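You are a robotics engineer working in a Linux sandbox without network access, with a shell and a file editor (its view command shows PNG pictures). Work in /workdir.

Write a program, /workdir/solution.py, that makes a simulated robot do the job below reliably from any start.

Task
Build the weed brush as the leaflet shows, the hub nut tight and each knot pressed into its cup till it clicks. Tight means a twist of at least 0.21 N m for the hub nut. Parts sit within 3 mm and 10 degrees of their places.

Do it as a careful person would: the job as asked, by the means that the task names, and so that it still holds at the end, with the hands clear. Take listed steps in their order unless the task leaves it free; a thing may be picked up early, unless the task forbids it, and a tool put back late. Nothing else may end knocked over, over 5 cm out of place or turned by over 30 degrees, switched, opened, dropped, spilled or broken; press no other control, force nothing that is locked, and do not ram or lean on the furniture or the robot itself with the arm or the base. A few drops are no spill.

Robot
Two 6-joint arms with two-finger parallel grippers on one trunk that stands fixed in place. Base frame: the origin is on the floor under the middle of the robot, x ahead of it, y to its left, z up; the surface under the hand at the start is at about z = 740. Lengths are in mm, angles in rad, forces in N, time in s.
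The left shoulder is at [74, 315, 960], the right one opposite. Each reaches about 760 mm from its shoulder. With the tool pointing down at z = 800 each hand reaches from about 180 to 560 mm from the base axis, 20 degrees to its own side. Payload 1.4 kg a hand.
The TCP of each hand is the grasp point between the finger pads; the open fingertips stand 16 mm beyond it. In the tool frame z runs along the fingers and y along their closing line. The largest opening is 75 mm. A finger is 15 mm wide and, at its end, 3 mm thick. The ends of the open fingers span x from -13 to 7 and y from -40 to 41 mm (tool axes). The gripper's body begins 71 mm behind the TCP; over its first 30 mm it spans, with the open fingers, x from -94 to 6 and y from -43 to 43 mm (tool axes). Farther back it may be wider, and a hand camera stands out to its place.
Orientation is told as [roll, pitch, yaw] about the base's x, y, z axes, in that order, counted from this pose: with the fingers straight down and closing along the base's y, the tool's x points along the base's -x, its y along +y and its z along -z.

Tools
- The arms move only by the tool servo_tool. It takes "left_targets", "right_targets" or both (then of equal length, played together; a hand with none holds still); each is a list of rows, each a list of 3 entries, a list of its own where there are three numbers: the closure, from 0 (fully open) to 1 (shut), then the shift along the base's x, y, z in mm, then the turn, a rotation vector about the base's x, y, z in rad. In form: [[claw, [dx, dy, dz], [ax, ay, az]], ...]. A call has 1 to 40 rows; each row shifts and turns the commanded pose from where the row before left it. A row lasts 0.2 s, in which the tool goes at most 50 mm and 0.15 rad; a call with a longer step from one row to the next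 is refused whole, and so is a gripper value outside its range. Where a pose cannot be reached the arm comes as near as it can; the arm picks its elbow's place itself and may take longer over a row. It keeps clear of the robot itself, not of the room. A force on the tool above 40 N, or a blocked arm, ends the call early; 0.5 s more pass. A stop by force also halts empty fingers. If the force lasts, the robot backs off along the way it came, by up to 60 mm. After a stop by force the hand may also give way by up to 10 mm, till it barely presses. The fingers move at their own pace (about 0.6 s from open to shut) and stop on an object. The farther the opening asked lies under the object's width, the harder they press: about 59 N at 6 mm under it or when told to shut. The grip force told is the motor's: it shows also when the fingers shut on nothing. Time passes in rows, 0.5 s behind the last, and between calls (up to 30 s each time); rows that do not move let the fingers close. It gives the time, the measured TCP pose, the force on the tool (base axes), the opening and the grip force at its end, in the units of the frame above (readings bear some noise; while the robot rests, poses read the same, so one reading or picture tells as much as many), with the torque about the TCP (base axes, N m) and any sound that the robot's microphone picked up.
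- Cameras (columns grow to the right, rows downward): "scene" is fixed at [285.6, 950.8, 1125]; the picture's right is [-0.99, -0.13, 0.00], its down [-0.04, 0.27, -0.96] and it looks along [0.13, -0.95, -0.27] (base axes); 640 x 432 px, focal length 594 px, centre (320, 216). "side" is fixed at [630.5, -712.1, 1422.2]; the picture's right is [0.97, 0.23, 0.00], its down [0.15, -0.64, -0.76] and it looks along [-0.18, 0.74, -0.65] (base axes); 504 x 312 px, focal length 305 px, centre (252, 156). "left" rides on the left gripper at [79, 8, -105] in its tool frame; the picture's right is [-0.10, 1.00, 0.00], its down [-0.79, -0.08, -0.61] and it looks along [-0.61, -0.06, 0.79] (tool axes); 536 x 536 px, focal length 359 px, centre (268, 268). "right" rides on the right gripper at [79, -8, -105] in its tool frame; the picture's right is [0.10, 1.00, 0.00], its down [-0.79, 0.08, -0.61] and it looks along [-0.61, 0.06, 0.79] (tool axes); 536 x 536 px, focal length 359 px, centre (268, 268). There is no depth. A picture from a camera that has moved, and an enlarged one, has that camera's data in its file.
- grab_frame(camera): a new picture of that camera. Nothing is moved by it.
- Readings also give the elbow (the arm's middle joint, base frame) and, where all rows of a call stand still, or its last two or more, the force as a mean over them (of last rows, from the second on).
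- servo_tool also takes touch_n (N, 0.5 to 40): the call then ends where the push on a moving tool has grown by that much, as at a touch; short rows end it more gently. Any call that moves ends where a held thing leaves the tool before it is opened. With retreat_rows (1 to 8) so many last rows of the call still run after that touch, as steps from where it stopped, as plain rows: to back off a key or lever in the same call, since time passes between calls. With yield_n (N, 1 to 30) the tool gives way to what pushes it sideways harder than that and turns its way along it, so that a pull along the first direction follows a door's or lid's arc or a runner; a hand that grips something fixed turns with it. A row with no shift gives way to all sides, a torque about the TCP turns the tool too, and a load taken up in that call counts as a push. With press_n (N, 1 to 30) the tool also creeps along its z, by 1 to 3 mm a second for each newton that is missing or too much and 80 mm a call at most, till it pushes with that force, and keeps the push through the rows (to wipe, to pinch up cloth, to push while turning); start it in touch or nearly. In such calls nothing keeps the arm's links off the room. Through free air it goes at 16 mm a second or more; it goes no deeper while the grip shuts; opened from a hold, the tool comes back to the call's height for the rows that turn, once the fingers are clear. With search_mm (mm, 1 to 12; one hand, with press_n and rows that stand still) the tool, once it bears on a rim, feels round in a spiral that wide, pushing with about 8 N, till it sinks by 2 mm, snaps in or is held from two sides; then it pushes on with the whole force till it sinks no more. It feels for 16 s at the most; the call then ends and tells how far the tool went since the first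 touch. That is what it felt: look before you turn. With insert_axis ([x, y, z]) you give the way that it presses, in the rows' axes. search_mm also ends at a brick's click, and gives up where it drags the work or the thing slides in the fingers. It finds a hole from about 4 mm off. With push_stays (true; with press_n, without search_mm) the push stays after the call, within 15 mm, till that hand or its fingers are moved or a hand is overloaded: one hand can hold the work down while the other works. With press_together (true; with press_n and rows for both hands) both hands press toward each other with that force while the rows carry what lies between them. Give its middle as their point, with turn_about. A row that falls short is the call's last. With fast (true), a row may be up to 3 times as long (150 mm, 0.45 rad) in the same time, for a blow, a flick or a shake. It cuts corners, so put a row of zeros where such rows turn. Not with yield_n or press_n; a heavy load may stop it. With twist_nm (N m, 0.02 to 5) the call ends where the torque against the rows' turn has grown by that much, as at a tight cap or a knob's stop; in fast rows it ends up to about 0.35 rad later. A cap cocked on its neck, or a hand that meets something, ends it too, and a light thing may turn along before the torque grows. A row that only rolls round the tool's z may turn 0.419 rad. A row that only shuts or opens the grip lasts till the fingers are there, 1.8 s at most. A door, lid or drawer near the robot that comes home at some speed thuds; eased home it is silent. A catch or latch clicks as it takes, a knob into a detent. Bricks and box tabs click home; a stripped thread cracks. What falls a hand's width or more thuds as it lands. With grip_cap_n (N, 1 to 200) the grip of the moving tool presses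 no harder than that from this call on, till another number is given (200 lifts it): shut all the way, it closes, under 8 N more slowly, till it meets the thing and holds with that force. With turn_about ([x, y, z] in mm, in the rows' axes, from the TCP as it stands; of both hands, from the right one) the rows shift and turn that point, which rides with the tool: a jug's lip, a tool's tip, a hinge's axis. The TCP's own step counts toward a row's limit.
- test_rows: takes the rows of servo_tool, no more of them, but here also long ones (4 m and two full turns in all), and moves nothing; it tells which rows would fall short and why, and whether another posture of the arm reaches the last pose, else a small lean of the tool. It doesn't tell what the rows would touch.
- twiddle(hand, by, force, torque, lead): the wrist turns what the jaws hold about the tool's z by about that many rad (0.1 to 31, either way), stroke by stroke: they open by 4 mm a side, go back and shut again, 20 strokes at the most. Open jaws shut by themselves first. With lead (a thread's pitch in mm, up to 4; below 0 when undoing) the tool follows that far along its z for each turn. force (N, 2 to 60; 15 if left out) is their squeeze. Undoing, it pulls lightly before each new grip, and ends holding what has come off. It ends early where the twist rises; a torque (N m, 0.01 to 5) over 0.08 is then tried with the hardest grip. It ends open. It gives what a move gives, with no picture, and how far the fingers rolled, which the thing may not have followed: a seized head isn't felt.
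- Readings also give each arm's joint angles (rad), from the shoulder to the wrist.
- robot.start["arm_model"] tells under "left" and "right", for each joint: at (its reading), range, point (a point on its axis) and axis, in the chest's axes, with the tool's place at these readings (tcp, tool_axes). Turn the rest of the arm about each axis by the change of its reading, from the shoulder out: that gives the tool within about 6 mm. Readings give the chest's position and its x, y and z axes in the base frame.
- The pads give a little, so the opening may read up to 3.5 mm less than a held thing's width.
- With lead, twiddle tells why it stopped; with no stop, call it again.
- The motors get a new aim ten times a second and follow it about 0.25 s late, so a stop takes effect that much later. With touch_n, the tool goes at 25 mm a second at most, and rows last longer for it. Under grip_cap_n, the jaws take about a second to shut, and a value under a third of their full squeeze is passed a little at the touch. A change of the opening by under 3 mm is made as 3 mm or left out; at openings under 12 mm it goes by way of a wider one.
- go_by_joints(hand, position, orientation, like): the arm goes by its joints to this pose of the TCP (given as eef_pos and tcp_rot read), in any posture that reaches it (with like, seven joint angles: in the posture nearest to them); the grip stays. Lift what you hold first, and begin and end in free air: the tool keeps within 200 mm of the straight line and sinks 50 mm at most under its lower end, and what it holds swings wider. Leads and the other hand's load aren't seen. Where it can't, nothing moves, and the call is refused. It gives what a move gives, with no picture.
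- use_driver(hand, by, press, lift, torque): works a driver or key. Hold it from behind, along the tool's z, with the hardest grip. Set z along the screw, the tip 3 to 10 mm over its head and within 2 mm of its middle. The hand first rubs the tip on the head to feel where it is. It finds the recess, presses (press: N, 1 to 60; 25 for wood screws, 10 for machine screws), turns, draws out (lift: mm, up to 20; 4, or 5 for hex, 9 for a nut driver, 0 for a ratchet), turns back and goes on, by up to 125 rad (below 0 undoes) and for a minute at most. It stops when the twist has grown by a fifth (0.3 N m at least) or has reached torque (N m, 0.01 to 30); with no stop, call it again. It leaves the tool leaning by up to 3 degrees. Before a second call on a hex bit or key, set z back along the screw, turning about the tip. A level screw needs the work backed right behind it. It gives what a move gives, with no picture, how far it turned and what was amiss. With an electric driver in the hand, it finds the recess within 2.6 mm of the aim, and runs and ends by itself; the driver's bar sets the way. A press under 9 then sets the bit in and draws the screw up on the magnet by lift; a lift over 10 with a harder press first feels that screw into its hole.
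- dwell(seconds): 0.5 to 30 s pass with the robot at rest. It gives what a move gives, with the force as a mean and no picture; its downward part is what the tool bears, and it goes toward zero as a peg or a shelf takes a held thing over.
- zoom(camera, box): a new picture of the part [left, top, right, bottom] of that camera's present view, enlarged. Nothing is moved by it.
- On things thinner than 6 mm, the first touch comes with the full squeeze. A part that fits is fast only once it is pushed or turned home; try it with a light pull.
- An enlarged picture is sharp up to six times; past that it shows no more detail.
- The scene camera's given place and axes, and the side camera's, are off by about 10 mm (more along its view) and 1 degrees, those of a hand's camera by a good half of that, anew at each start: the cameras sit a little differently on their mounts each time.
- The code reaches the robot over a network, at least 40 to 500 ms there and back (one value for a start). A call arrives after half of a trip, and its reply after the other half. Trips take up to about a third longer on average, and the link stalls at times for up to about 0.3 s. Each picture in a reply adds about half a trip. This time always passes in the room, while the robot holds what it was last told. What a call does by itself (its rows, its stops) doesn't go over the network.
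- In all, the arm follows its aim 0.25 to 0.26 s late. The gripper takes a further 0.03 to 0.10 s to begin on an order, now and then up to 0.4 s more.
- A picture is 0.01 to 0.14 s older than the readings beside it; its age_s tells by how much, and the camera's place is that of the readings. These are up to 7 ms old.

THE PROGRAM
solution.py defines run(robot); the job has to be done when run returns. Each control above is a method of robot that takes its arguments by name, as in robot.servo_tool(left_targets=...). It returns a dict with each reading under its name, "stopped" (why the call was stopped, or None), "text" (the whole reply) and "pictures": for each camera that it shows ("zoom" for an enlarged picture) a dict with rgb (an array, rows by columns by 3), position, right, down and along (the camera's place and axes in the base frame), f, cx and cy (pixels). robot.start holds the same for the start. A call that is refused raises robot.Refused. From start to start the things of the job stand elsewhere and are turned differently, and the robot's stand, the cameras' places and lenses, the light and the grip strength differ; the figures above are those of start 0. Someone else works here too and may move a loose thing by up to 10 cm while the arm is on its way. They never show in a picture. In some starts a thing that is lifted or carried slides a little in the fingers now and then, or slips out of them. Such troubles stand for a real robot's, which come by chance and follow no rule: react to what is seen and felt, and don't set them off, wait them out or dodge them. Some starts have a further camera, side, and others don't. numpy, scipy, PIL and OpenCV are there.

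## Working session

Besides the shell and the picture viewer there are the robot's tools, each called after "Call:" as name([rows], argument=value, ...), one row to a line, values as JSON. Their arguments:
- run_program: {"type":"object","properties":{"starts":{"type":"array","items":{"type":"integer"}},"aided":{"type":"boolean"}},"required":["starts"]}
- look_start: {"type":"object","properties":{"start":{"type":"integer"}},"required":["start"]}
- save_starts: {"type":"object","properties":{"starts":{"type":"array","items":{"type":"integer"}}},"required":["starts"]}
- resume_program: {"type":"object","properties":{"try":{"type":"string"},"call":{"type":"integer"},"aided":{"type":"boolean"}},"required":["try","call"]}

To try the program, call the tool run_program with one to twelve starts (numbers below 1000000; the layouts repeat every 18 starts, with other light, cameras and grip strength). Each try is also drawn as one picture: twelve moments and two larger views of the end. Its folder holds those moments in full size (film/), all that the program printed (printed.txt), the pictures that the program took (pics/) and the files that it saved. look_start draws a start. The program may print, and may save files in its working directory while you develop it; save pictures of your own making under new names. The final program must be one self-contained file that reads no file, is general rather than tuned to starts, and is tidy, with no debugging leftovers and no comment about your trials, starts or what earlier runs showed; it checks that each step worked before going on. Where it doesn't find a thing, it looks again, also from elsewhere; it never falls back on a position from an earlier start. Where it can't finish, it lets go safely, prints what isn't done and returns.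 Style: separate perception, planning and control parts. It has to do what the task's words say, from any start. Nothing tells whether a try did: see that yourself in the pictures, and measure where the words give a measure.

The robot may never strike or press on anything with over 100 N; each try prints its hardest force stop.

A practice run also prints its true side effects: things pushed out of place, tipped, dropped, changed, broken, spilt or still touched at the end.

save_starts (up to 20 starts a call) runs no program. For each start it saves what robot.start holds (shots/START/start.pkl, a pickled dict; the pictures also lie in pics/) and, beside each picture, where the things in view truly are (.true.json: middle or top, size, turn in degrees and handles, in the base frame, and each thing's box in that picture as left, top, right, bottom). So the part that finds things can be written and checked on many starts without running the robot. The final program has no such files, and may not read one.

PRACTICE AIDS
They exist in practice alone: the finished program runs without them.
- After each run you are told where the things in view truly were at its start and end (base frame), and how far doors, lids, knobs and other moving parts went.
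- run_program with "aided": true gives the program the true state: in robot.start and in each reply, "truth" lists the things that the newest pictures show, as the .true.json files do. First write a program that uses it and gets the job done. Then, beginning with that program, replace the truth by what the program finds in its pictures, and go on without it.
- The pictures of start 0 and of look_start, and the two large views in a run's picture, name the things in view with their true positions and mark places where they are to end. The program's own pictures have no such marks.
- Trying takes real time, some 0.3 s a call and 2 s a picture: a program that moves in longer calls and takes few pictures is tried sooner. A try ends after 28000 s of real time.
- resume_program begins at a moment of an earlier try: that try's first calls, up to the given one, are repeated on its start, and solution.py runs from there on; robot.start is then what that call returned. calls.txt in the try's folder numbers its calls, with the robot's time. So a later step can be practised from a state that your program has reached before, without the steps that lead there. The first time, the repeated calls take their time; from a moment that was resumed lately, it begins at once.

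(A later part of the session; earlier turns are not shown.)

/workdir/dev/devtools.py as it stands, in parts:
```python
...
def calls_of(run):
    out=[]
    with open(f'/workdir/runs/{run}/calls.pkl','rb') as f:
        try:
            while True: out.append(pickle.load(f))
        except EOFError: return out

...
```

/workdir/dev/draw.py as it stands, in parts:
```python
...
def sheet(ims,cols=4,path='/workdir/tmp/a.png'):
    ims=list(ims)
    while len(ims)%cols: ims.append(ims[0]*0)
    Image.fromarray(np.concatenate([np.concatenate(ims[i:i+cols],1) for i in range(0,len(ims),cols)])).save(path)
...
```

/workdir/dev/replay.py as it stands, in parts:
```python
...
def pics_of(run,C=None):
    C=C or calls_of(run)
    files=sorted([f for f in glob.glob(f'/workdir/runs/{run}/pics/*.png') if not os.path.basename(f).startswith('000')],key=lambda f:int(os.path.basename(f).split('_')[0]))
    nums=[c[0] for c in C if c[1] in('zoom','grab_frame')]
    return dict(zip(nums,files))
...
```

Call:
run_program(starts=[124,142,160,178,196,214], aided=true)

```text
start 124: the program ran to its end; ended at 356 s after 184 calls; force stops 0; side effects: none; picture: runs/034_start124/film.png
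truly, at the start (base frame, mm): drive hub middle [199.0, 39.0, 754.0], turned -66.0 degrees; hub nut middle [486.0, -192.0, 759.0], turned 45.0 degrees; white knot middle [343.0, 25.0, 779.0], turned -45.0 degrees; white knot middle [303.0, 64.0, 779.0], turned -45.0 degrees; white knot middle [385.0, 67.0, 779.0], turned -22.0 degrees; white knot middle [634.0, -186.0, 758.0], turned -32.0 degrees; white knot middle [658.0, -291.0, 779.0], turned -45.0 degrees; white knot middle [541.0, -313.0, 754.0], turned -67.0 degrees; brown knot middle [480.0, 158.0, 758.0], turned 80.0 degrees; brown knot middle [346.0, 107.0, 779.0], turned -45.0 degrees; brown knot middle [382.0, 230.0, 758.0], turned 49.0 degrees; brown knot middle [715.0, -99.0, 758.0], turned -121.0 degrees; brown knot middle [585.0, -235.0, 758.0], turned 115.0 degrees; brown knot middle [597.0, -367.0, 755.0], turned -91.0 degrees; black knot middle [428.0, 110.0, 779.0], turned -45.0 degrees; black knot middle [422.0, 208.0, 758.0], turned 118.0 degrees
truly, at the end (base frame, mm): drive hub middle [198.0, 39.0, 754.0], turned -66.0 degrees; hub nut middle [487.0, -192.0, 759.0], turned 45.0 degrees; white knot middle [343.0, 25.0, 779.0], turned -45.0 degrees; white knot middle [303.0, 64.0, 779.0], turned -45.0 degrees; white knot middle [385.0, 67.0, 779.0], turned -22.0 degrees; white knot middle [634.0, -186.0, 758.0], turned -32.0 degrees; white knot middle [658.0, -291.0, 779.0], turned -45.0 degrees; white knot middle [541.0, -313.0, 754.0], turned -67.0 degrees; brown knot middle [480.0, 158.0, 758.0], turned 80.0 degrees; brown knot middle [346.0, 107.0, 779.0], turned -45.0 degrees; brown knot middle [382.0, 230.0, 758.0], turned 49.0 degrees; brown knot middle [515.0, 104.0, 759.0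], turned 137.0 degrees; brown knot middle [585.0, -235.0, 758.0], turned 115.0 degrees; brown knot middle [597.0, -367.0, 755.0], turned -91.0 degrees; black knot middle [428.0, 110.0, 779.0], turned -45.0 degrees; black knot middle [422.0, 208.0, 758.0], turned 118.0 degrees

start 142: the program ran to its end; ended at 363 s after 175 calls; force stops 0; side effects: none; picture: runs/034_start142/film.png
truly, at the start (base frame, mm): drive hub middle [199.0, 39.0, 754.0], turned -66.0 degrees; hub nut middle [486.0, -192.0, 759.0], turned 45.0 degrees; white knot middle [343.0, 25.0, 779.0], turned -45.0 degrees; white knot middle [303.0, 64.0, 779.0], turned -45.0 degrees; white knot middle [385.0, 67.0, 779.0], turned -22.0 degrees; white knot middle [634.0, -186.0, 758.0], turned -32.0 degrees; white knot middle [658.0, -291.0, 779.0], turned -45.0 degrees; white knot middle [541.0, -313.0, 754.0], turned -67.0 degrees; brown knot middle [480.0, 158.0, 758.0], turned 80.0 degrees; brown knot middle [346.0, 107.0, 779.0], turned -45.0 degrees; brown knot middle [382.0, 230.0, 758.0], turned 49.0 degrees; brown knot middle [715.0, -99.0, 758.0], turned -121.0 degrees; brown knot middle [585.0, -235.0, 758.0], turned 115.0 degrees; brown knot middle [597.0, -367.0, 755.0], turned -91.0 degrees; black knot middle [428.0, 110.0, 779.0], turned -45.0 degrees; black knot middle [422.0, 208.0, 758.0], turned 118.0 degrees
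truly, at the end (base frame, mm): drive hub middle [198.0, 38.0, 754.0], turned -66.0 degrees; hub nut middle [486.0, -192.0, 759.0], turned 45.0 degrees; white knot middle [343.0, 25.0, 779.0], turned -45.0 degrees; white knot middle [303.0, 64.0, 779.0], turned -45.0 degrees; white knot middle [385.0, 67.0, 779.0], turned -22.0 degrees; white knot middle [634.0, -186.0, 758.0], turned -32.0 degrees; white knot middle [658.0, -291.0, 779.0], turned -45.0 degrees; white knot middle [541.0, -313.0, 754.0], turned -67.0 degrees; brown knot middle [480.0, 158.0, 758.0], turned 80.0 degrees; brown knot middle [346.0, 106.0, 779.0], turned -45.0 degrees; brown knot middle [382.0, 230.0, 758.0], turned 49.0 degrees; brown knot middle [235.0, 187.0, 759.0], turned -84.0 degrees; brown knot middle [585.0, -235.0, 758.0], turned 115.0 degrees; brown knot middle [597.0, -367.0, 755.0], turned -91.0 degrees; black knot middle [428.0, 110.0, 779.0], turned -45.0 degrees; black knot middle [422.0, 208.0, 758.0], turned 118.0 degrees

start 160: the program ran to its end; ended at 342 s after 168 calls; force stops 0; side effects: none; picture: runs/034_start160/film.png
truly, at the start (base frame, mm): drive hub middle [199.0, 39.0, 754.0], turned -66.0 degrees; hub nut middle [486.0, -192.0, 759.0], turned 45.0 degrees; white knot middle [343.0, 25.0, 779.0], turned -45.0 degrees; white knot middle [303.0, 64.0, 779.0], turned -45.0 degrees; white knot middle [385.0, 67.0, 779.0], turned -22.0 degrees; white knot middle [634.0, -186.0, 758.0], turned -32.0 degrees; white knot middle [658.0, -291.0, 779.0], turned -45.0 degrees; white knot middle [541.0, -313.0, 754.0], turned -67.0 degrees; brown knot middle [480.0, 158.0, 758.0], turned 80.0 degrees; brown knot middle [346.0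, 107.0, 779.0], turned -45.0 degrees; brown knot middle [382.0, 230.0, 758.0], turned 49.0 degrees; brown knot middle [715.0, -99.0, 758.0], turned -121.0 degrees; brown knot middle [585.0, -235.0, 758.0], turned 115.0 degrees; brown knot middle [597.0, -367.0, 755.0], turned -91.0 degrees; black knot middle [428.0, 110.0, 779.0], turned -45.0 degrees; black knot middle [422.0, 208.0, 758.0], turned 118.0 degrees
truly, at the end (base frame, mm): drive hub middle [198.0, 39.0, 754.0], turned -66.0 degrees; hub nut middle [486.0, -192.0, 759.0], turned 45.0 degrees; white knot middle [343.0, 25.0, 779.0], turned -45.0 degrees; white knot middle [303.0, 64.0, 779.0], turned -45.0 degrees; white knot middle [385.0, 67.0, 779.0], turned -22.0 degrees; white knot middle [634.0, -186.0, 758.0], turned -32.0 degrees; white knot middle [658.0, -291.0, 779.0], turned -45.0 degrees; white knot middle [541.0, -313.0, 754.0], turned -67.0 degrees; brown knot middle [480.0, 158.0, 758.0], turned 80.0 degrees; brown knot middle [346.0, 107.0, 779.0], turned -45.0 degrees; brown knot middle [382.0, 230.0, 758.0], turned 49.0 degrees; brown knot middle [333.0, 289.0, 759.0], turned -42.0 degrees; brown knot middle [585.0, -235.0, 758.0], turned 115.0 degrees; brown knot middle [597.0, -367.0, 755.0], turned -91.0 degrees; black knot middle [428.0, 110.0, 779.0], turned -45.0 degrees; black knot middle [422.0, 208.0, 758.0], turned 118.0 degrees

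start 178: the program ran to its end; ended at 330 s after 167 calls; force stops 0; side effects: none; picture: runs/034_start178/film.png
truly, at the start (base frame, mm): drive hub middle [199.0, 39.0, 754.0], turned -66.0 degrees; hub nut middle [486.0, -192.0, 759.0], turned 45.0 degrees; white knot middle [343.0, 25.0, 779.0], turned -45.0 degrees; white knot middle [303.0, 64.0, 779.0], turned -45.0 degrees; white knot middle [385.0, 67.0, 779.0], turned -22.0 degrees; white knot middle [634.0, -186.0, 758.0], turned -32.0 degrees; white knot middle [658.0, -291.0, 779.0], turned -45.0 degrees; white knot middle [541.0, -313.0, 754.0], turned -67.0 degrees; brown knot middle [480.0, 158.0, 758.0], turned 80.0 degrees; brown knot middle [346.0, 107.0, 779.0], turned -45.0 degrees; brown knot middle [382.0, 230.0, 758.0], turned 49.0 degrees; brown knot middle [715.0, -99.0, 758.0], turned -121.0 degrees; brown knot middle [585.0, -235.0, 758.0], turned 115.0 degrees; brown knot middle [597.0, -367.0, 755.0], turned -91.0 degrees; black knot middle [428.0, 110.0, 779.0], turned -45.0 degrees; black knot middle [422.0, 208.0, 758.0], turned 118.0 degrees
truly, at the end (base frame, mm): drive hub middle [199.0, 39.0, 754.0], turned -66.0 degrees; hub nut middle [486.0, -192.0, 759.0], turned 45.0 degrees; white knot middle [343.0, 25.0, 779.0], turned -45.0 degrees; white knot middle [303.0, 64.0, 779.0], turned -45.0 degrees; white knot middle [385.0, 67.0, 779.0], turned -22.0 degrees; white knot middle [634.0, -186.0, 758.0], turned -32.0 degrees; white knot middle [658.0, -291.0, 779.0], turned -45.0 degrees; white knot middle [541.0, -313.0, 754.0], turned -67.0 degrees; brown knot middle [480.0, 158.0, 758.0], turned 80.0 degrees; brown knot middle [346.0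, 107.0, 779.0], turned -45.0 degrees; brown knot middle [382.0, 230.0, 758.0], turned 49.0 degrees; brown knot middle [332.0, 289.0, 758.0], turned -40.0 degrees; brown knot middle [585.0, -235.0, 758.0], turned 115.0 degrees; brown knot middle [597.0, -367.0, 755.0], turned -91.0 degrees; black knot middle [428.0, 110.0, 779.0], turned -45.0 degrees; black knot middle [422.0, 208.0, 758.0], turned 118.0 degrees

start 196: the program ran to its end; ended at 365 s after 183 calls; force stops 0; side effects: none; picture: runs/034_start196/film.png
truly, at the start (base frame, mm): drive hub middle [199.0, 39.0, 754.0], turned -66.0 degrees; hub nut middle [486.0, -192.0, 759.0], turned 45.0 degrees; white knot middle [343.0, 25.0, 779.0], turned -45.0 degrees; white knot middle [303.0, 64.0, 779.0], turned -45.0 degrees; white knot middle [385.0, 67.0, 779.0], turned -22.0 degrees; white knot middle [634.0, -186.0, 758.0], turned -32.0 degrees; white knot middle [658.0, -291.0, 779.0], turned -45.0 degrees; white knot middle [541.0, -313.0, 754.0], turned -67.0 degrees; brown knot middle [480.0, 158.0, 758.0], turned 80.0 degrees; brown knot middle [346.0, 107.0, 779.0], turned -45.0 degrees; brown knot middle [382.0, 230.0, 758.0], turned 49.0 degrees; brown knot middle [715.0, -99.0, 758.0], turned -121.0 degrees; brown knot middle [585.0, -235.0, 758.0], turned 115.0 degrees; brown knot middle [597.0, -367.0, 755.0], turned -91.0 degrees; black knot middle [428.0, 110.0, 779.0], turned -45.0 degrees; black knot middle [422.0, 208.0, 758.0], turned 118.0 degrees
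truly, at the end (base frame, mm): drive hub middle [198.0, 39.0, 754.0], turned -66.0 degrees; hub nut middle [486.0, -192.0, 759.0], turned 45.0 degrees; white knot middle [343.0, 25.0, 779.0], turned -45.0 degrees; white knot middle [303.0, 64.0, 779.0], turned -45.0 degrees; white knot middle [385.0, 67.0, 779.0], turned -22.0 degrees; white knot middle [634.0, -186.0, 758.0], turned -32.0 degrees; white knot middle [658.0, -291.0, 779.0], turned -45.0 degrees; white knot middle [541.0, -313.0, 754.0], turned -67.0 degrees; brown knot middle [480.0, 158.0, 758.0], turned 80.0 degrees; brown knot middle [346.0, 107.0, 779.0], turned -45.0 degrees; brown knot middle [382.0, 230.0, 758.0], turned 49.0 degrees; brown knot middle [513.0, 103.0, 758.0], turned 139.0 degrees; brown knot middle [585.0, -235.0, 758.0], turned 115.0 degrees; brown knot middle [597.0, -367.0, 755.0], turned -91.0 degrees; black knot middle [428.0, 110.0, 779.0], turned -45.0 degrees; black knot middle [422.0, 208.0, 758.0], turned 118.0 degrees

start 214: the program ran to its end; ended at 356 s after 187 calls; force stops 0; side effects: none; picture: runs/034_start214/film.png
truly, at the start (base frame, mm): drive hub middle [199.0, 39.0, 754.0], turned -66.0 degrees; hub nut middle [486.0, -192.0, 759.0], turned 45.0 degrees; white knot middle [343.0, 25.0, 779.0], turned -45.0 degrees; white knot middle [303.0, 64.0, 779.0], turned -45.0 degrees; white knot middle [385.0, 67.0, 779.0], turned -22.0 degrees; white knot middle [634.0, -186.0, 758.0], turned -32.0 degrees; white knot middle [658.0, -291.0, 779.0], turned -45.0 degrees; white knot middle [541.0, -313.0, 754.0], turned -67.0 degrees; brown knot middle [480.0, 158.0, 758.0], turned 80.0 degrees; brown knot middle [346.0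, 107.0, 779.0], turned -45.0 degrees; brown knot middle [382.0, 230.0, 758.0], turned 49.0 degrees; brown knot middle [715.0, -99.0, 758.0], turned -121.0 degrees; brown knot middle [585.0, -235.0, 758.0], turned 115.0 degrees; brown knot middle [597.0, -367.0, 755.0], turned -91.0 degrees; black knot middle [428.0, 110.0, 779.0], turned -45.0 degrees; black knot middle [422.0, 208.0, 758.0], turned 118.0 degrees
truly, at the end (base frame, mm): drive hub middle [198.0, 38.0, 754.0], turned -66.0 degrees; hub nut middle [486.0, -192.0, 759.0], turned 45.0 degrees; white knot middle [343.0, 25.0, 779.0], turned -45.0 degrees; white knot middle [303.0, 64.0, 779.0], turned -45.0 degrees; white knot middle [385.0, 67.0, 779.0], turned -22.0 degrees; white knot middle [634.0, -186.0, 758.0], turned -32.0 degrees; white knot middle [658.0, -291.0, 779.0], turned -45.0 degrees; white knot middle [541.0, -313.0, 754.0], turned -67.0 degrees; brown knot middle [480.0, 158.0, 758.0], turned 80.0 degrees; brown knot middle [346.0, 107.0, 779.0], turned -45.0 degrees; brown knot middle [382.0, 230.0, 758.0], turned 49.0 degrees; brown knot middle [511.0, 114.0, 758.0], turned 138.0 degrees; brown knot middle [585.0, -235.0, 758.0], turned 115.0 degrees; brown knot middle [597.0, -367.0, 755.0], turned -91.0 degrees; black knot middle [428.0, 110.0, 779.0], turned -45.0 degrees; black knot middle [422.0, 208.0, 758.0], turned 118.0 degrees
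```

```bash
cd /workdir; for d in runs/034_*; do echo "== $d"; grep 'VARIANT\|^PICK\|take \|GOT\|!!!\|NO ERR\|Error' $d/out.txt | cut -c1-135 | sed 's/\[.<module>.*//'; done; sed -n '/^PICK/,$p' runs/034_start124/out.txt | head -32 | cut -c1-200
```

```text
== runs/034_start124
VARIANT 2.5 (5, 15)
PICK right black knot [ 795.84 -312.13  758.75] [0.4  0.91 0.09] seat 11.5 angle 130 open 19.0 cost 24.2
  take True True 13.0 part in tool [ 2.78  1.02 13.75] [-0.77  0.    0.64]
  take True False 22.6 part in tool [-1.68 -3.7   3.99] [-0.77 -0.   -0.64]
GOT [ 794.67 -313.3   758.75] 0
PICK right black knot [ 774.59 -151.58  758.75] [-0.93 -0.36  0.09] seat 52.0 angle -35 open 31.5 cost 17.8
  take True True 22.3 part in tool [3.38 1.74 8.64] [ 0.56 -0.01 -0.83]
  take True False 12.7 part in tool [-1.   -1.95  7.88] [0.98 0.01 0.18]
GOT [ 774.71 -151.71  758.75] 0
PICK right brown knot [ 715.65 -100.    758.75] [-0.67  0.74  0.09] seat 52.0 angle -45 open 32.5 cost 7.1
  take True True 22.0 part in tool [3.72 0.27 9.81] [ 0.71 -0.   -0.7 ]
  take True False 12.7 part in tool [-0.02 -0.23  8.9 ] [0.98 0.   0.17]
GOT [ 715.82 -100.35  758.75] 0
== runs/034_start142
VARIANT 2.5 (7, 12)
PICK right black knot [ 793.2  -311.9   758.75] [0.4  0.91 0.09] seat 11.5 angle -105 open 19.0 cost 22.4
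  take True True 12.7 part in tool [-3.09 -0.51 12.32] [0.97 0.   0.26]
  take True False 23.2 part in tool [ 0.5  -0.95  7.63] [-0.76  0.   -0.65]
GOT [ 792.74 -310.72  758.75] 0
PICK right black knot [ 773.2  -151.12  758.75] [-0.93 -0.36  0.09] seat 52.0 angle -35 open 31.5 cost 18.0
  take True True 22.7 part in tool [2.63 0.87 6.88] [ 0.56 -0.   -0.83]
  take True False 12.7 part in tool [-2.22 -1.95  5.63] [0.98 0.01 0.18]
GOT [ 772.36 -151.2   758.75] 0
!!! there is no free spot for the black knot ['_run_module_as_main', '_run_code', '<module>', 'run', 'lay_down']
NO ERRAND
PICK right brown knot [714.24 -99.42 758.75] [-0.66  0.74  0.09] seat 52.0 angle -45 open 32.5 cost 7.2
  take True True 22.4 part in tool [ 2.32  0.94 10.48] [ 0.71  0.   -0.7 ]
  take True False 12.7 part in tool [-0.97  2.05  8.7 ] [ 0.99 -0.01  0.17]
GOT [713.96 -99.96 758.75] 0
== runs/034_start160
VARIANT 4 (5, 15)
PICK right black knot [ 792.62 -311.51  758.75] [0.39 0.92 0.09] seat 11.5 angle -105 open 19.0 cost 22.4
  take True True 11.6 part in tool [-4.22  3.41 15.91] [0.97 0.01 0.26]
!!! the black knot slipped out of the right hand 
NO ERRAND
PICK right black knot [ 773.09 -150.55  758.75] [-0.93 -0.36  0.09] seat 52.0 angle -35 open 31.5 cost 17.2
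  take True True 23.1 part in tool [0.07 1.05 7.91] [ 0.57 -0.   -0.82]
  take True False 12.6 part in tool [-0.81  0.45 10.3 ] [ 0.98 -0.01  0.17]
GOT [ 772.15 -151.5   758.75] 0
PICK right brown knot [714.12 -99.2  758.75] [-0.67  0.74  0.09] seat 52.0 angle -45 open 32.5 cost 6.9
  take True True 22.1 part in tool [ 2.05  1.79 10.13] [ 0.71 -0.   -0.7 ]
  take True False 12.6 part in tool [0.18 0.66 9.65] [ 0.99 -0.    0.17]
GOT [713.68 -99.88 758.75] 0
== runs/034_start178
VARIANT 1.5 (3, 10)
PICK right black knot [ 794.34 -310.59  758.75] [0.39 0.92 0.09] seat 11.5 angle -105 open 19.0 cost 22.4
!!! the right hand was stopped: stopped in row 4 (right hand): the held thing left the tool; the commanded pose is now the measured one
PICK right black knot [ 792.54 -309.67  758.75] [0.37 0.93 0.09] seat 11.5 angle 135 open 19.0 cost 24.0
!!! the black knot is no longer where it was ['_run_module_as_main', '_run_code', '<module>', 'run', 'pick', 'inspect']
PICK right black knot [ 774.44 -149.58  758.75] [-0.93 -0.36  0.09] seat 52.0 angle -35 open 31.5 cost 20.0
  take True True 22.9 part in tool [2.02 0.51 9.7 ] [ 0.58  0.01 -0.82]
  take True False 12.7 part in tool [-0.11  1.35  9.22] [ 0.99 -0.    0.17]
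GOT [ 773.85 -150.    758.75] 0
PICK right brown knot [715.4  -98.34 758.75] [-0.67  0.74  0.09] seat 52.0 angle -45 open 32.5 cost 6.8
  take True True 22.4 part in tool [3.33 0.48 9.44] [ 0.71  0.01 -0.71]
  take True False 12.7 part in tool [0.26 0.24 8.52] [0.99 0.   0.17]
GOT [714.55 -98.79 758.75] 0
== runs/034_start196
VARIANT 2.5 (5, 15)
PICK right black knot [ 794.99 -310.65  758.75] [0.39 0.91 0.09] seat 11.5 angle 135 open 19.0 cost 24.6
  take True True 12.9 part in tool [ 3.74 -1.7  14.55] [-0.71  0.    0.71]
  take True False 22.6 part in tool [-1.9  -0.86  4.92] [-0.77  0.01 -0.64]
GOT [ 794.15 -311.54  758.75] 0
PICK right black knot [ 773.74 -149.71  758.75] [-0.92 -0.37  0.09] seat 52.0 angle -35 open 31.5 cost 16.2
  take True True 22.6 part in tool [1.5  0.76 8.79] [ 0.57  0.   -0.82]
  take True False 12.5 part in tool [-2.17 -0.22  8.83] [ 0.98 -0.    0.18]
GOT [ 774.24 -150.01  758.75] 0
PICK right brown knot [714.84 -98.61 758.75] [-0.67  0.74  0.09] seat 52.0 angle -45 open 32.5 cost 6.9
  take True True 21.4 part in tool [3.81 1.08 9.91] [ 0.71 -0.   -0.7 ]
  take True False 12.9 part in tool [0.42 0.25 8.47] [0.98 0.01 0.17]
GOT [713.83 -98.83 758.75] 0
== runs/034_start214
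VARIANT 4 (7, 25)
PICK right black knot [ 794.92 -310.88  758.75] [0.39 0.92 0.09] seat 11.5 angle 130 open 19.0 cost 24.4
  take True True 12.7 part in tool [ 1.06 -0.08 12.75] [-0.77  0.01  0.64]
  take True False 23.2 part in tool [-1.37 -0.24  6.92] [-0.77 -0.   -0.64]
GOT [ 794.13 -311.96  758.75] 0
PICK right black knot [ 774.52 -149.79  758.75] [-0.93 -0.36  0.09] seat 52.0 angle -35 open 31.5 cost 20.1
  take True True 21.3 part in tool [3.44 0.26 7.83] [ 0.57  0.   -0.82]
  take True False 12.7 part in tool [-1.05  0.48  9.3 ] [ 0.98 -0.01  0.17]
GOT [ 774.33 -149.93  758.75] 0
PICK right brown knot [715.23 -98.44 758.75] [-0.67  0.74  0.09] seat 52.0 angle -45 open 32.5 cost 7.0
  take True True 21.9 part in tool [2.66 2.37 9.94] [ 0.71  0.   -0.7 ]
  take True False 12.7 part in tool [-2.67  0.4  10.  ] [0.98 0.01 0.18]
GOT [714.62 -98.79 758.75] 0
PICK right black knot [ 795.84 -312.13  758.75] [0.4  0.91 0.09] seat 11.5 angle 130 open 19.0 cost 24.2
    #78 t=175.1  r[17] p=[685.7, -304.5, 885.6] F=[0.9, 0.6, 0.2] Mz=0.0 w=36.0   
    #79 zoom right
    #80 t=179.2  r[16] p=[725.0, -360.2, 812.3] F=[-0.8, 0.0, 0.6] Mz=0.0 w=36.0   
    #81 zoom right
  seen black knot [ 794.67 -313.3   758.75] ax=[0.38 0.92 0.09] tilt=84.8 q 0.85 open 19.0 cost 23.7
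    #82 t=181.7  r[5] p=[754.6, -346.0, 792.9] F=[-5.6, 0.6, 2.2] Mz=0.05 w=18.9   
      off [ 1.1 -0.7  1. ] 0.6 elbow 56
    #83 t=183.2  r[4] p=[761.3, -340.7, 787.6] F=[-3.1, -0.1, 1.0] Mz=0.01 w=18.9   
      off [-0.1  0.3  0.6] 0.3 elbow 51
    #84 t=185.2  r[7] p=[775.3, -333.5, 779.1] F=[-2.9, -0.6, 0.4] Mz=0.01 w=18.9   
      off [-0.4 -0.3  0.7] 0.3 elbow 41
    #85 t=187.3  r[7] p=[775.6, -334.0, 777.6] F=[-0.6, -0.1, 4.3] Mz=0.03 w=18.9   
    #86 zoom scene
    #87 t=190.2  r[8] p=[775.0, -333.7, 776.6] F=[-1.3, -0.3, 2.6] Mz=0.01 w=13.3 {'grip_cap_n': 5}  
    #88 zoom scene
    #89 t=192.6  r[8] p=[775.1, -333.4, 776.6] F=[-1.1, -0.9, 2.9] Mz=-0.03 w=13.0 {'grip_cap_n': 15}  
    #90 zoom scene
  take True True 13.0 part in tool [ 2.78  1.02 13.75] [-0.77  0.    0.64]
    #91 t=194.6  r[5] p=[772.6, -332.4, 786.3] F=[-6.1, 0.2, 0.6] Mz=-0.01 w=13.0   
      off [-2.4  0.9 -7.3] 0.7 elbow 43
    #92 zoom scene
PASS from right to seat 52.0
    #93 t=198.7  r[15] p=[477.9, -5.9, 889.9] F=[0.6, -0.3, 0.9] Mz=0.01 w=13.0   
    #95 t=202.7  l[16] p=[490.1, 63.0, 949.3] F=[0.0, 0.5, -0.5] Mz=0.02 w=44.0   
    #96 zoom right
    #97 zoom left
  inhand q 1.04 dfoot [ 4.38  3.36 -2.05] dtop [0.16 2.92 0.99] black knot [505.85  14.33 886.99] ax=[0.41 0.56 0.72] tilt=44.0
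    #99 t=205.6  l[4] p=[502.1, 45.5, 922.7] F=[-1.4, 0.6, 0.0] Mz=-0.05 w=44.0   
      off [ 0.5 -0.2  0.9] 0.6 elbow 76
    #100 t=206.9  l[3] p=[504.9, 40.9, 913.2] F=[-2.2, 1.5, 0.5] Mz=-0.05 w=44.0   
      off [-0.8 -1.  -0.4] 0.1 elbow 76
```

```bash
cd /workdir; for s in 160 178 142; do sed -n '/^PICK/,$p' runs/034_start$s/out.txt | head -24 | grep -v "zoom right" | cut -c1-220; done; cat > tmp/t1.py <<'E'
import sys; sys.path.insert(0,'/workdir/dev')
from draw import *
ims=[]
for s in (124,160,178):
    run=f'034_start{s}'; C=calls_of(run); P=pics_of(run,C)
    ns=[c[0] for c in C if c[1]=='zoom' and c[2]['camera']=='scene'][:4]
    ims+=[cv2.resize(np.array(Image.open(P[n]).convert('RGB')),(400,270)) for n in ns]
sheet(ims,4)
E
./py tmp/t1.py
```

```text
PICK right black knot [ 792.62 -311.51  758.75] [0.39 0.92 0.09] seat 11.5 angle -105 open 19.0 cost 22.4
    #78 t=184.4  r[19] p=[724.2, -328.7, 826.3] F=[-0.3, -0.1, 0.1] Mz=0.0 w=36.0   
  seen black knot [ 792.67 -310.47  758.75] ax=[0.36 0.93 0.09] tilt=84.8 q 0.93 open 19.0 cost 25.4
    #80 t=187.1  r[6] p=[747.6, -324.8, 797.1] F=[-2.1, 0.0, 0.2] Mz=-0.01 w=19.0   
      off [-0.9  0.5 -1.1] 0.3 elbow 63
    #81 t=188.6  r[4] p=[756.7, -324.5, 790.9] F=[-2.1, 0.4, 0.5] Mz=0.0 w=19.0   
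      off [ 0.   0.6 -1.5] 0.2 elbow 58
    #82 t=190.8  r[7] p=[771.3, -324.1, 782.6] F=[-1.4, 0.4, 0.1] Mz=0.02 w=19.0   
      off [-0.1  0.6  0.8] 0.2 elbow 48
    #83 t=193.1  r[8] p=[770.8, -324.9, 778.7] F=[0.5, 0.3, 3.6] Mz=0.0 w=18.7   
    #84 zoom scene
    #85 t=196.2  r[8] p=[770.6, -324.8, 778.3] F=[0.0, 0.1, 4.0] Mz=0.03 w=12.2 {'grip_cap_n': 5}  
    #86 zoom scene
    #87 t=198.9  r[8] p=[770.4, -325.1, 778.5] F=[-1.9, -0.2, 4.5] Mz=-0.02 w=11.6 {'grip_cap_n': 15}  
    #88 zoom scene
  take True True 11.6 part in tool [-4.22  3.41 15.91] [0.97 0.01 0.26]
    #89 t=201.0  r[6] p=[771.4, -323.1, 782.0] F=[-1.8, 0.3, -0.1] Mz=0.0 w=0.0  stopped in row 5 (right hand): the held thing left the tool; the commanded pose is now the measured one 
!!! the black knot slipped out of the right hand ['<module>', 'run', 'pick', 'line', 'trace', 'follow', 'play']
Trouble the black knot slipped out of the right hand
    #90 t=202.4  r[2] p=[773.1, -323.8, 784.0] F=[0.8, -0.6, 0.0] Mz=-0.01 w=24.1 {'grip_cap_n': 200}  
    #92 t=204.6  r[6] p=[737.3, -346.9, 800.6] F=[0.8, 0.3, -0.3] Mz=-0.03 w=24.1   
      off [-2.9  0.3 -6.4] 0.9 elbow 67
    #93 t=208.8  r[17] p=[710.1, -262.5, 881.3] F=[-0.6, 0.2, -0.6] Mz=-0.04 w=74.8   
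PICK right black knot [ 794.34 -310.59  758.75] [0.39 0.92 0.09] seat 11.5 angle -105 open 19.0 cost 22.4
    #78 t=175.8  r[19] p=[722.9, -327.6, 824.3] F=[-2.6, -0.6, -0.5] Mz=0.01 w=35.9   
  seen black knot [ 792.54 -309.67  758.75] ax=[0.37 0.93 0.09] tilt=84.8 q 0.92 open 19.0 cost 22.4
    #80 t=178.2  r[6] p=[749.1, -325.5, 799.8] F=[-1.6, 1.5, -0.1] Mz=0.03 w=19.0   
      off [-0.6  0.6  0.2] 0.2 elbow 57
    #81 t=179.9  r[5] p=[757.9, -326.4, 793.2] F=[-1.7, 0.4, -0.1] Mz=0.03 w=19.0   
      off [ 0.5 -0.6  0.1] 0.3 elbow 51
    #82 t=182.1  r[8] p=[771.7, -325.0, 781.4] F=[-2.2, 0.2, 2.0] Mz=0.0 w=19.0   
      off [-0.4  0.1  0.1] 0.1 elbow 38
    #83 t=184.0  r[6] p=[772.4, -324.9, 780.3] F=[0.7, 0.0, 2.0] Mz=-0.04 w=19.0   
    #84 zoom scene
    #85 t=186.5  r[8] p=[769.3, -326.0, 775.9] F=[0.5, -0.5, -0.4] Mz=-0.02 w=0.0 {'grip_cap_n': 3} stopped in row 4 (right hand): the held thing left the tool; the commanded pose is now the measured one 
!!! the right hand was stopped: stopped in row 4 (right hand): the held thing left the tool; the commanded pose is now the measured one ['run', 'pick', 'close_in', 'take', 'shot', 'grip', 'play']
Trouble the right hand was stopped: stopped in row 4 (right hand): the held thing left the tool; the commanded pose is now the measured one
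    #87 t=188.8  r[7] p=[755.9, -325.9, 830.4] F=[2.9, 0.2, -1.4] Mz=0.01 w=0.0   
      off [ 8.2  1.4 14.1] 1.9 elbow 54
PICK right black knot [ 792.54 -309.67  758.75] [0.37 0.93 0.09] seat 11.5 angle 135 open 19.0 cost 24.0
    #88 t=193.9  r[20] p=[688.1, -300.8, 895.0] F=[-1.0, -0.5, -0.5] Mz=0.0 w=35.9   
    #90 t=198.2  r[17] p=[719.5, -365.6, 804.9] F=[-0.1, 0.2, 0.0] Mz=0.02 w=35.9   
!!! the black knot is no longer where it was ['_run_module_as_main', '_run_code', '<module>', 'run', 'pick', 'inspect']
Trouble the black knot is no longer where it was
PICK right black knot [ 793.2  -311.9   758.75] [0.4  0.91 0.09] seat 11.5 angle -105 open 19.0 cost 22.4
    #78 t=188.0  r[19] p=[722.5, -326.6, 824.0] F=[-1.0, -0.3, -0.2] Mz=0.01 w=35.9   
  seen black knot [ 792.74 -310.72  758.75] ax=[0.37 0.93 0.09] tilt=84.8 q 0.96 open 19.0 cost 26.3
    #80 t=190.6  r[5] p=[752.7, -325.8, 797.6] F=[-5.4, 1.1, 2.6] Mz=-0.01 w=18.9   
      off [0.9 0.1 0.1] 0.5 elbow 60
    #81 t=192.2  r[4] p=[760.2, -326.3, 791.7] F=[-2.5, -0.2, 0.6] Mz=0.02 w=18.9   
      off [ 0.3 -0.5  0.1] 0.3 elbow 56
    #82 t=194.3  r[7] p=[773.9, -324.7, 781.7] F=[-5.1, 0.7, 2.3] Mz=0.05 w=18.9   
      off [-0.8  0.8  0.7] 0.2 elbow 45
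    #83 t=196.6  r[7] p=[774.4, -324.6, 779.7] F=[-1.1, 0.3, 2.4] Mz=0.01 w=18.9   
    #84 zoom scene
    #85 t=200.0  r[8] p=[775.2, -324.8, 778.2] F=[1.6, -1.2, 2.8] Mz=0.01 w=12.7 {'grip_cap_n': 7}  
    #86 zoom scene
    #87 t=202.9  r[8] p=[775.2, -324.8, 778.3] F=[0.7, 0.1, 3.2] Mz=0.02 w=12.7 {'grip_cap_n': 12}  
    #88 zoom scene
  take True True 12.7 part in tool [-3.09 -0.51 12.32] [0.97 0.   0.26]
    #89 t=205.1  r[5] p=[773.6, -323.7, 791.2] F=[2.6, -1.1, -0.6] Mz=-0.02 w=12.7   
      off [-1.6  1.  -4. ] 0.9 elbow 46
    #90 zoom scene
PASS from right to seat 52.0
    #91 t=209.5  r[15] p=[499.7, -4.2, 904.8] F=[1.3, -0.2, -0.1] Mz=0.01 w=12.7   
    #93 t=215.1  l[22] p=[444.8, 63.9, 880.7] F=[-0.4, -0.1, 0.1] Mz=0.0 w=44.0   
```

View /workdir/tmp/a.png

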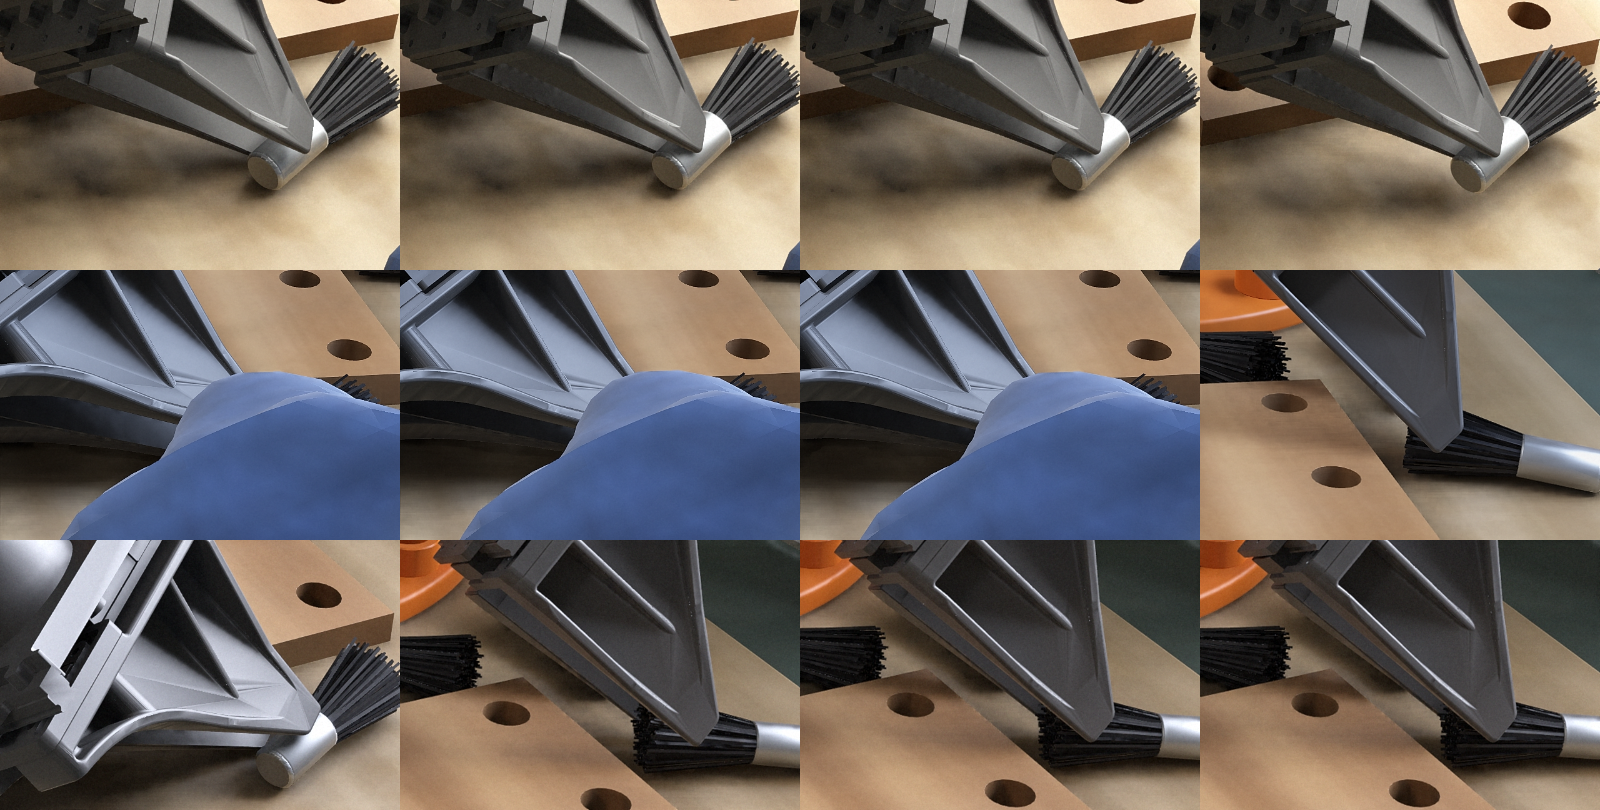

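```bash
cd /workdir && wc -l src/*.py && ls runs | tail -20
```

```text
   302 src/10_base.py
   152 src/15_bench.py
   384 src/20_view.py
   585 src/30_parts.py
    69 src/40_plan.py
   347 src/45_grips.py
   230 src/50_moves.py
   229 src/60_control.py
   166 src/70_scout.py
   415 src/80_job.py
  2879 total
032_start58
032_start60
032_start64
032_start88
033_start101
033_start102
033_start103
033_start104
033_start105
033_start106
033_start107
033_start95
033_start97
033_start98
034_start124
034_start142
034_start160
034_start178
034_start196
034_start214
```

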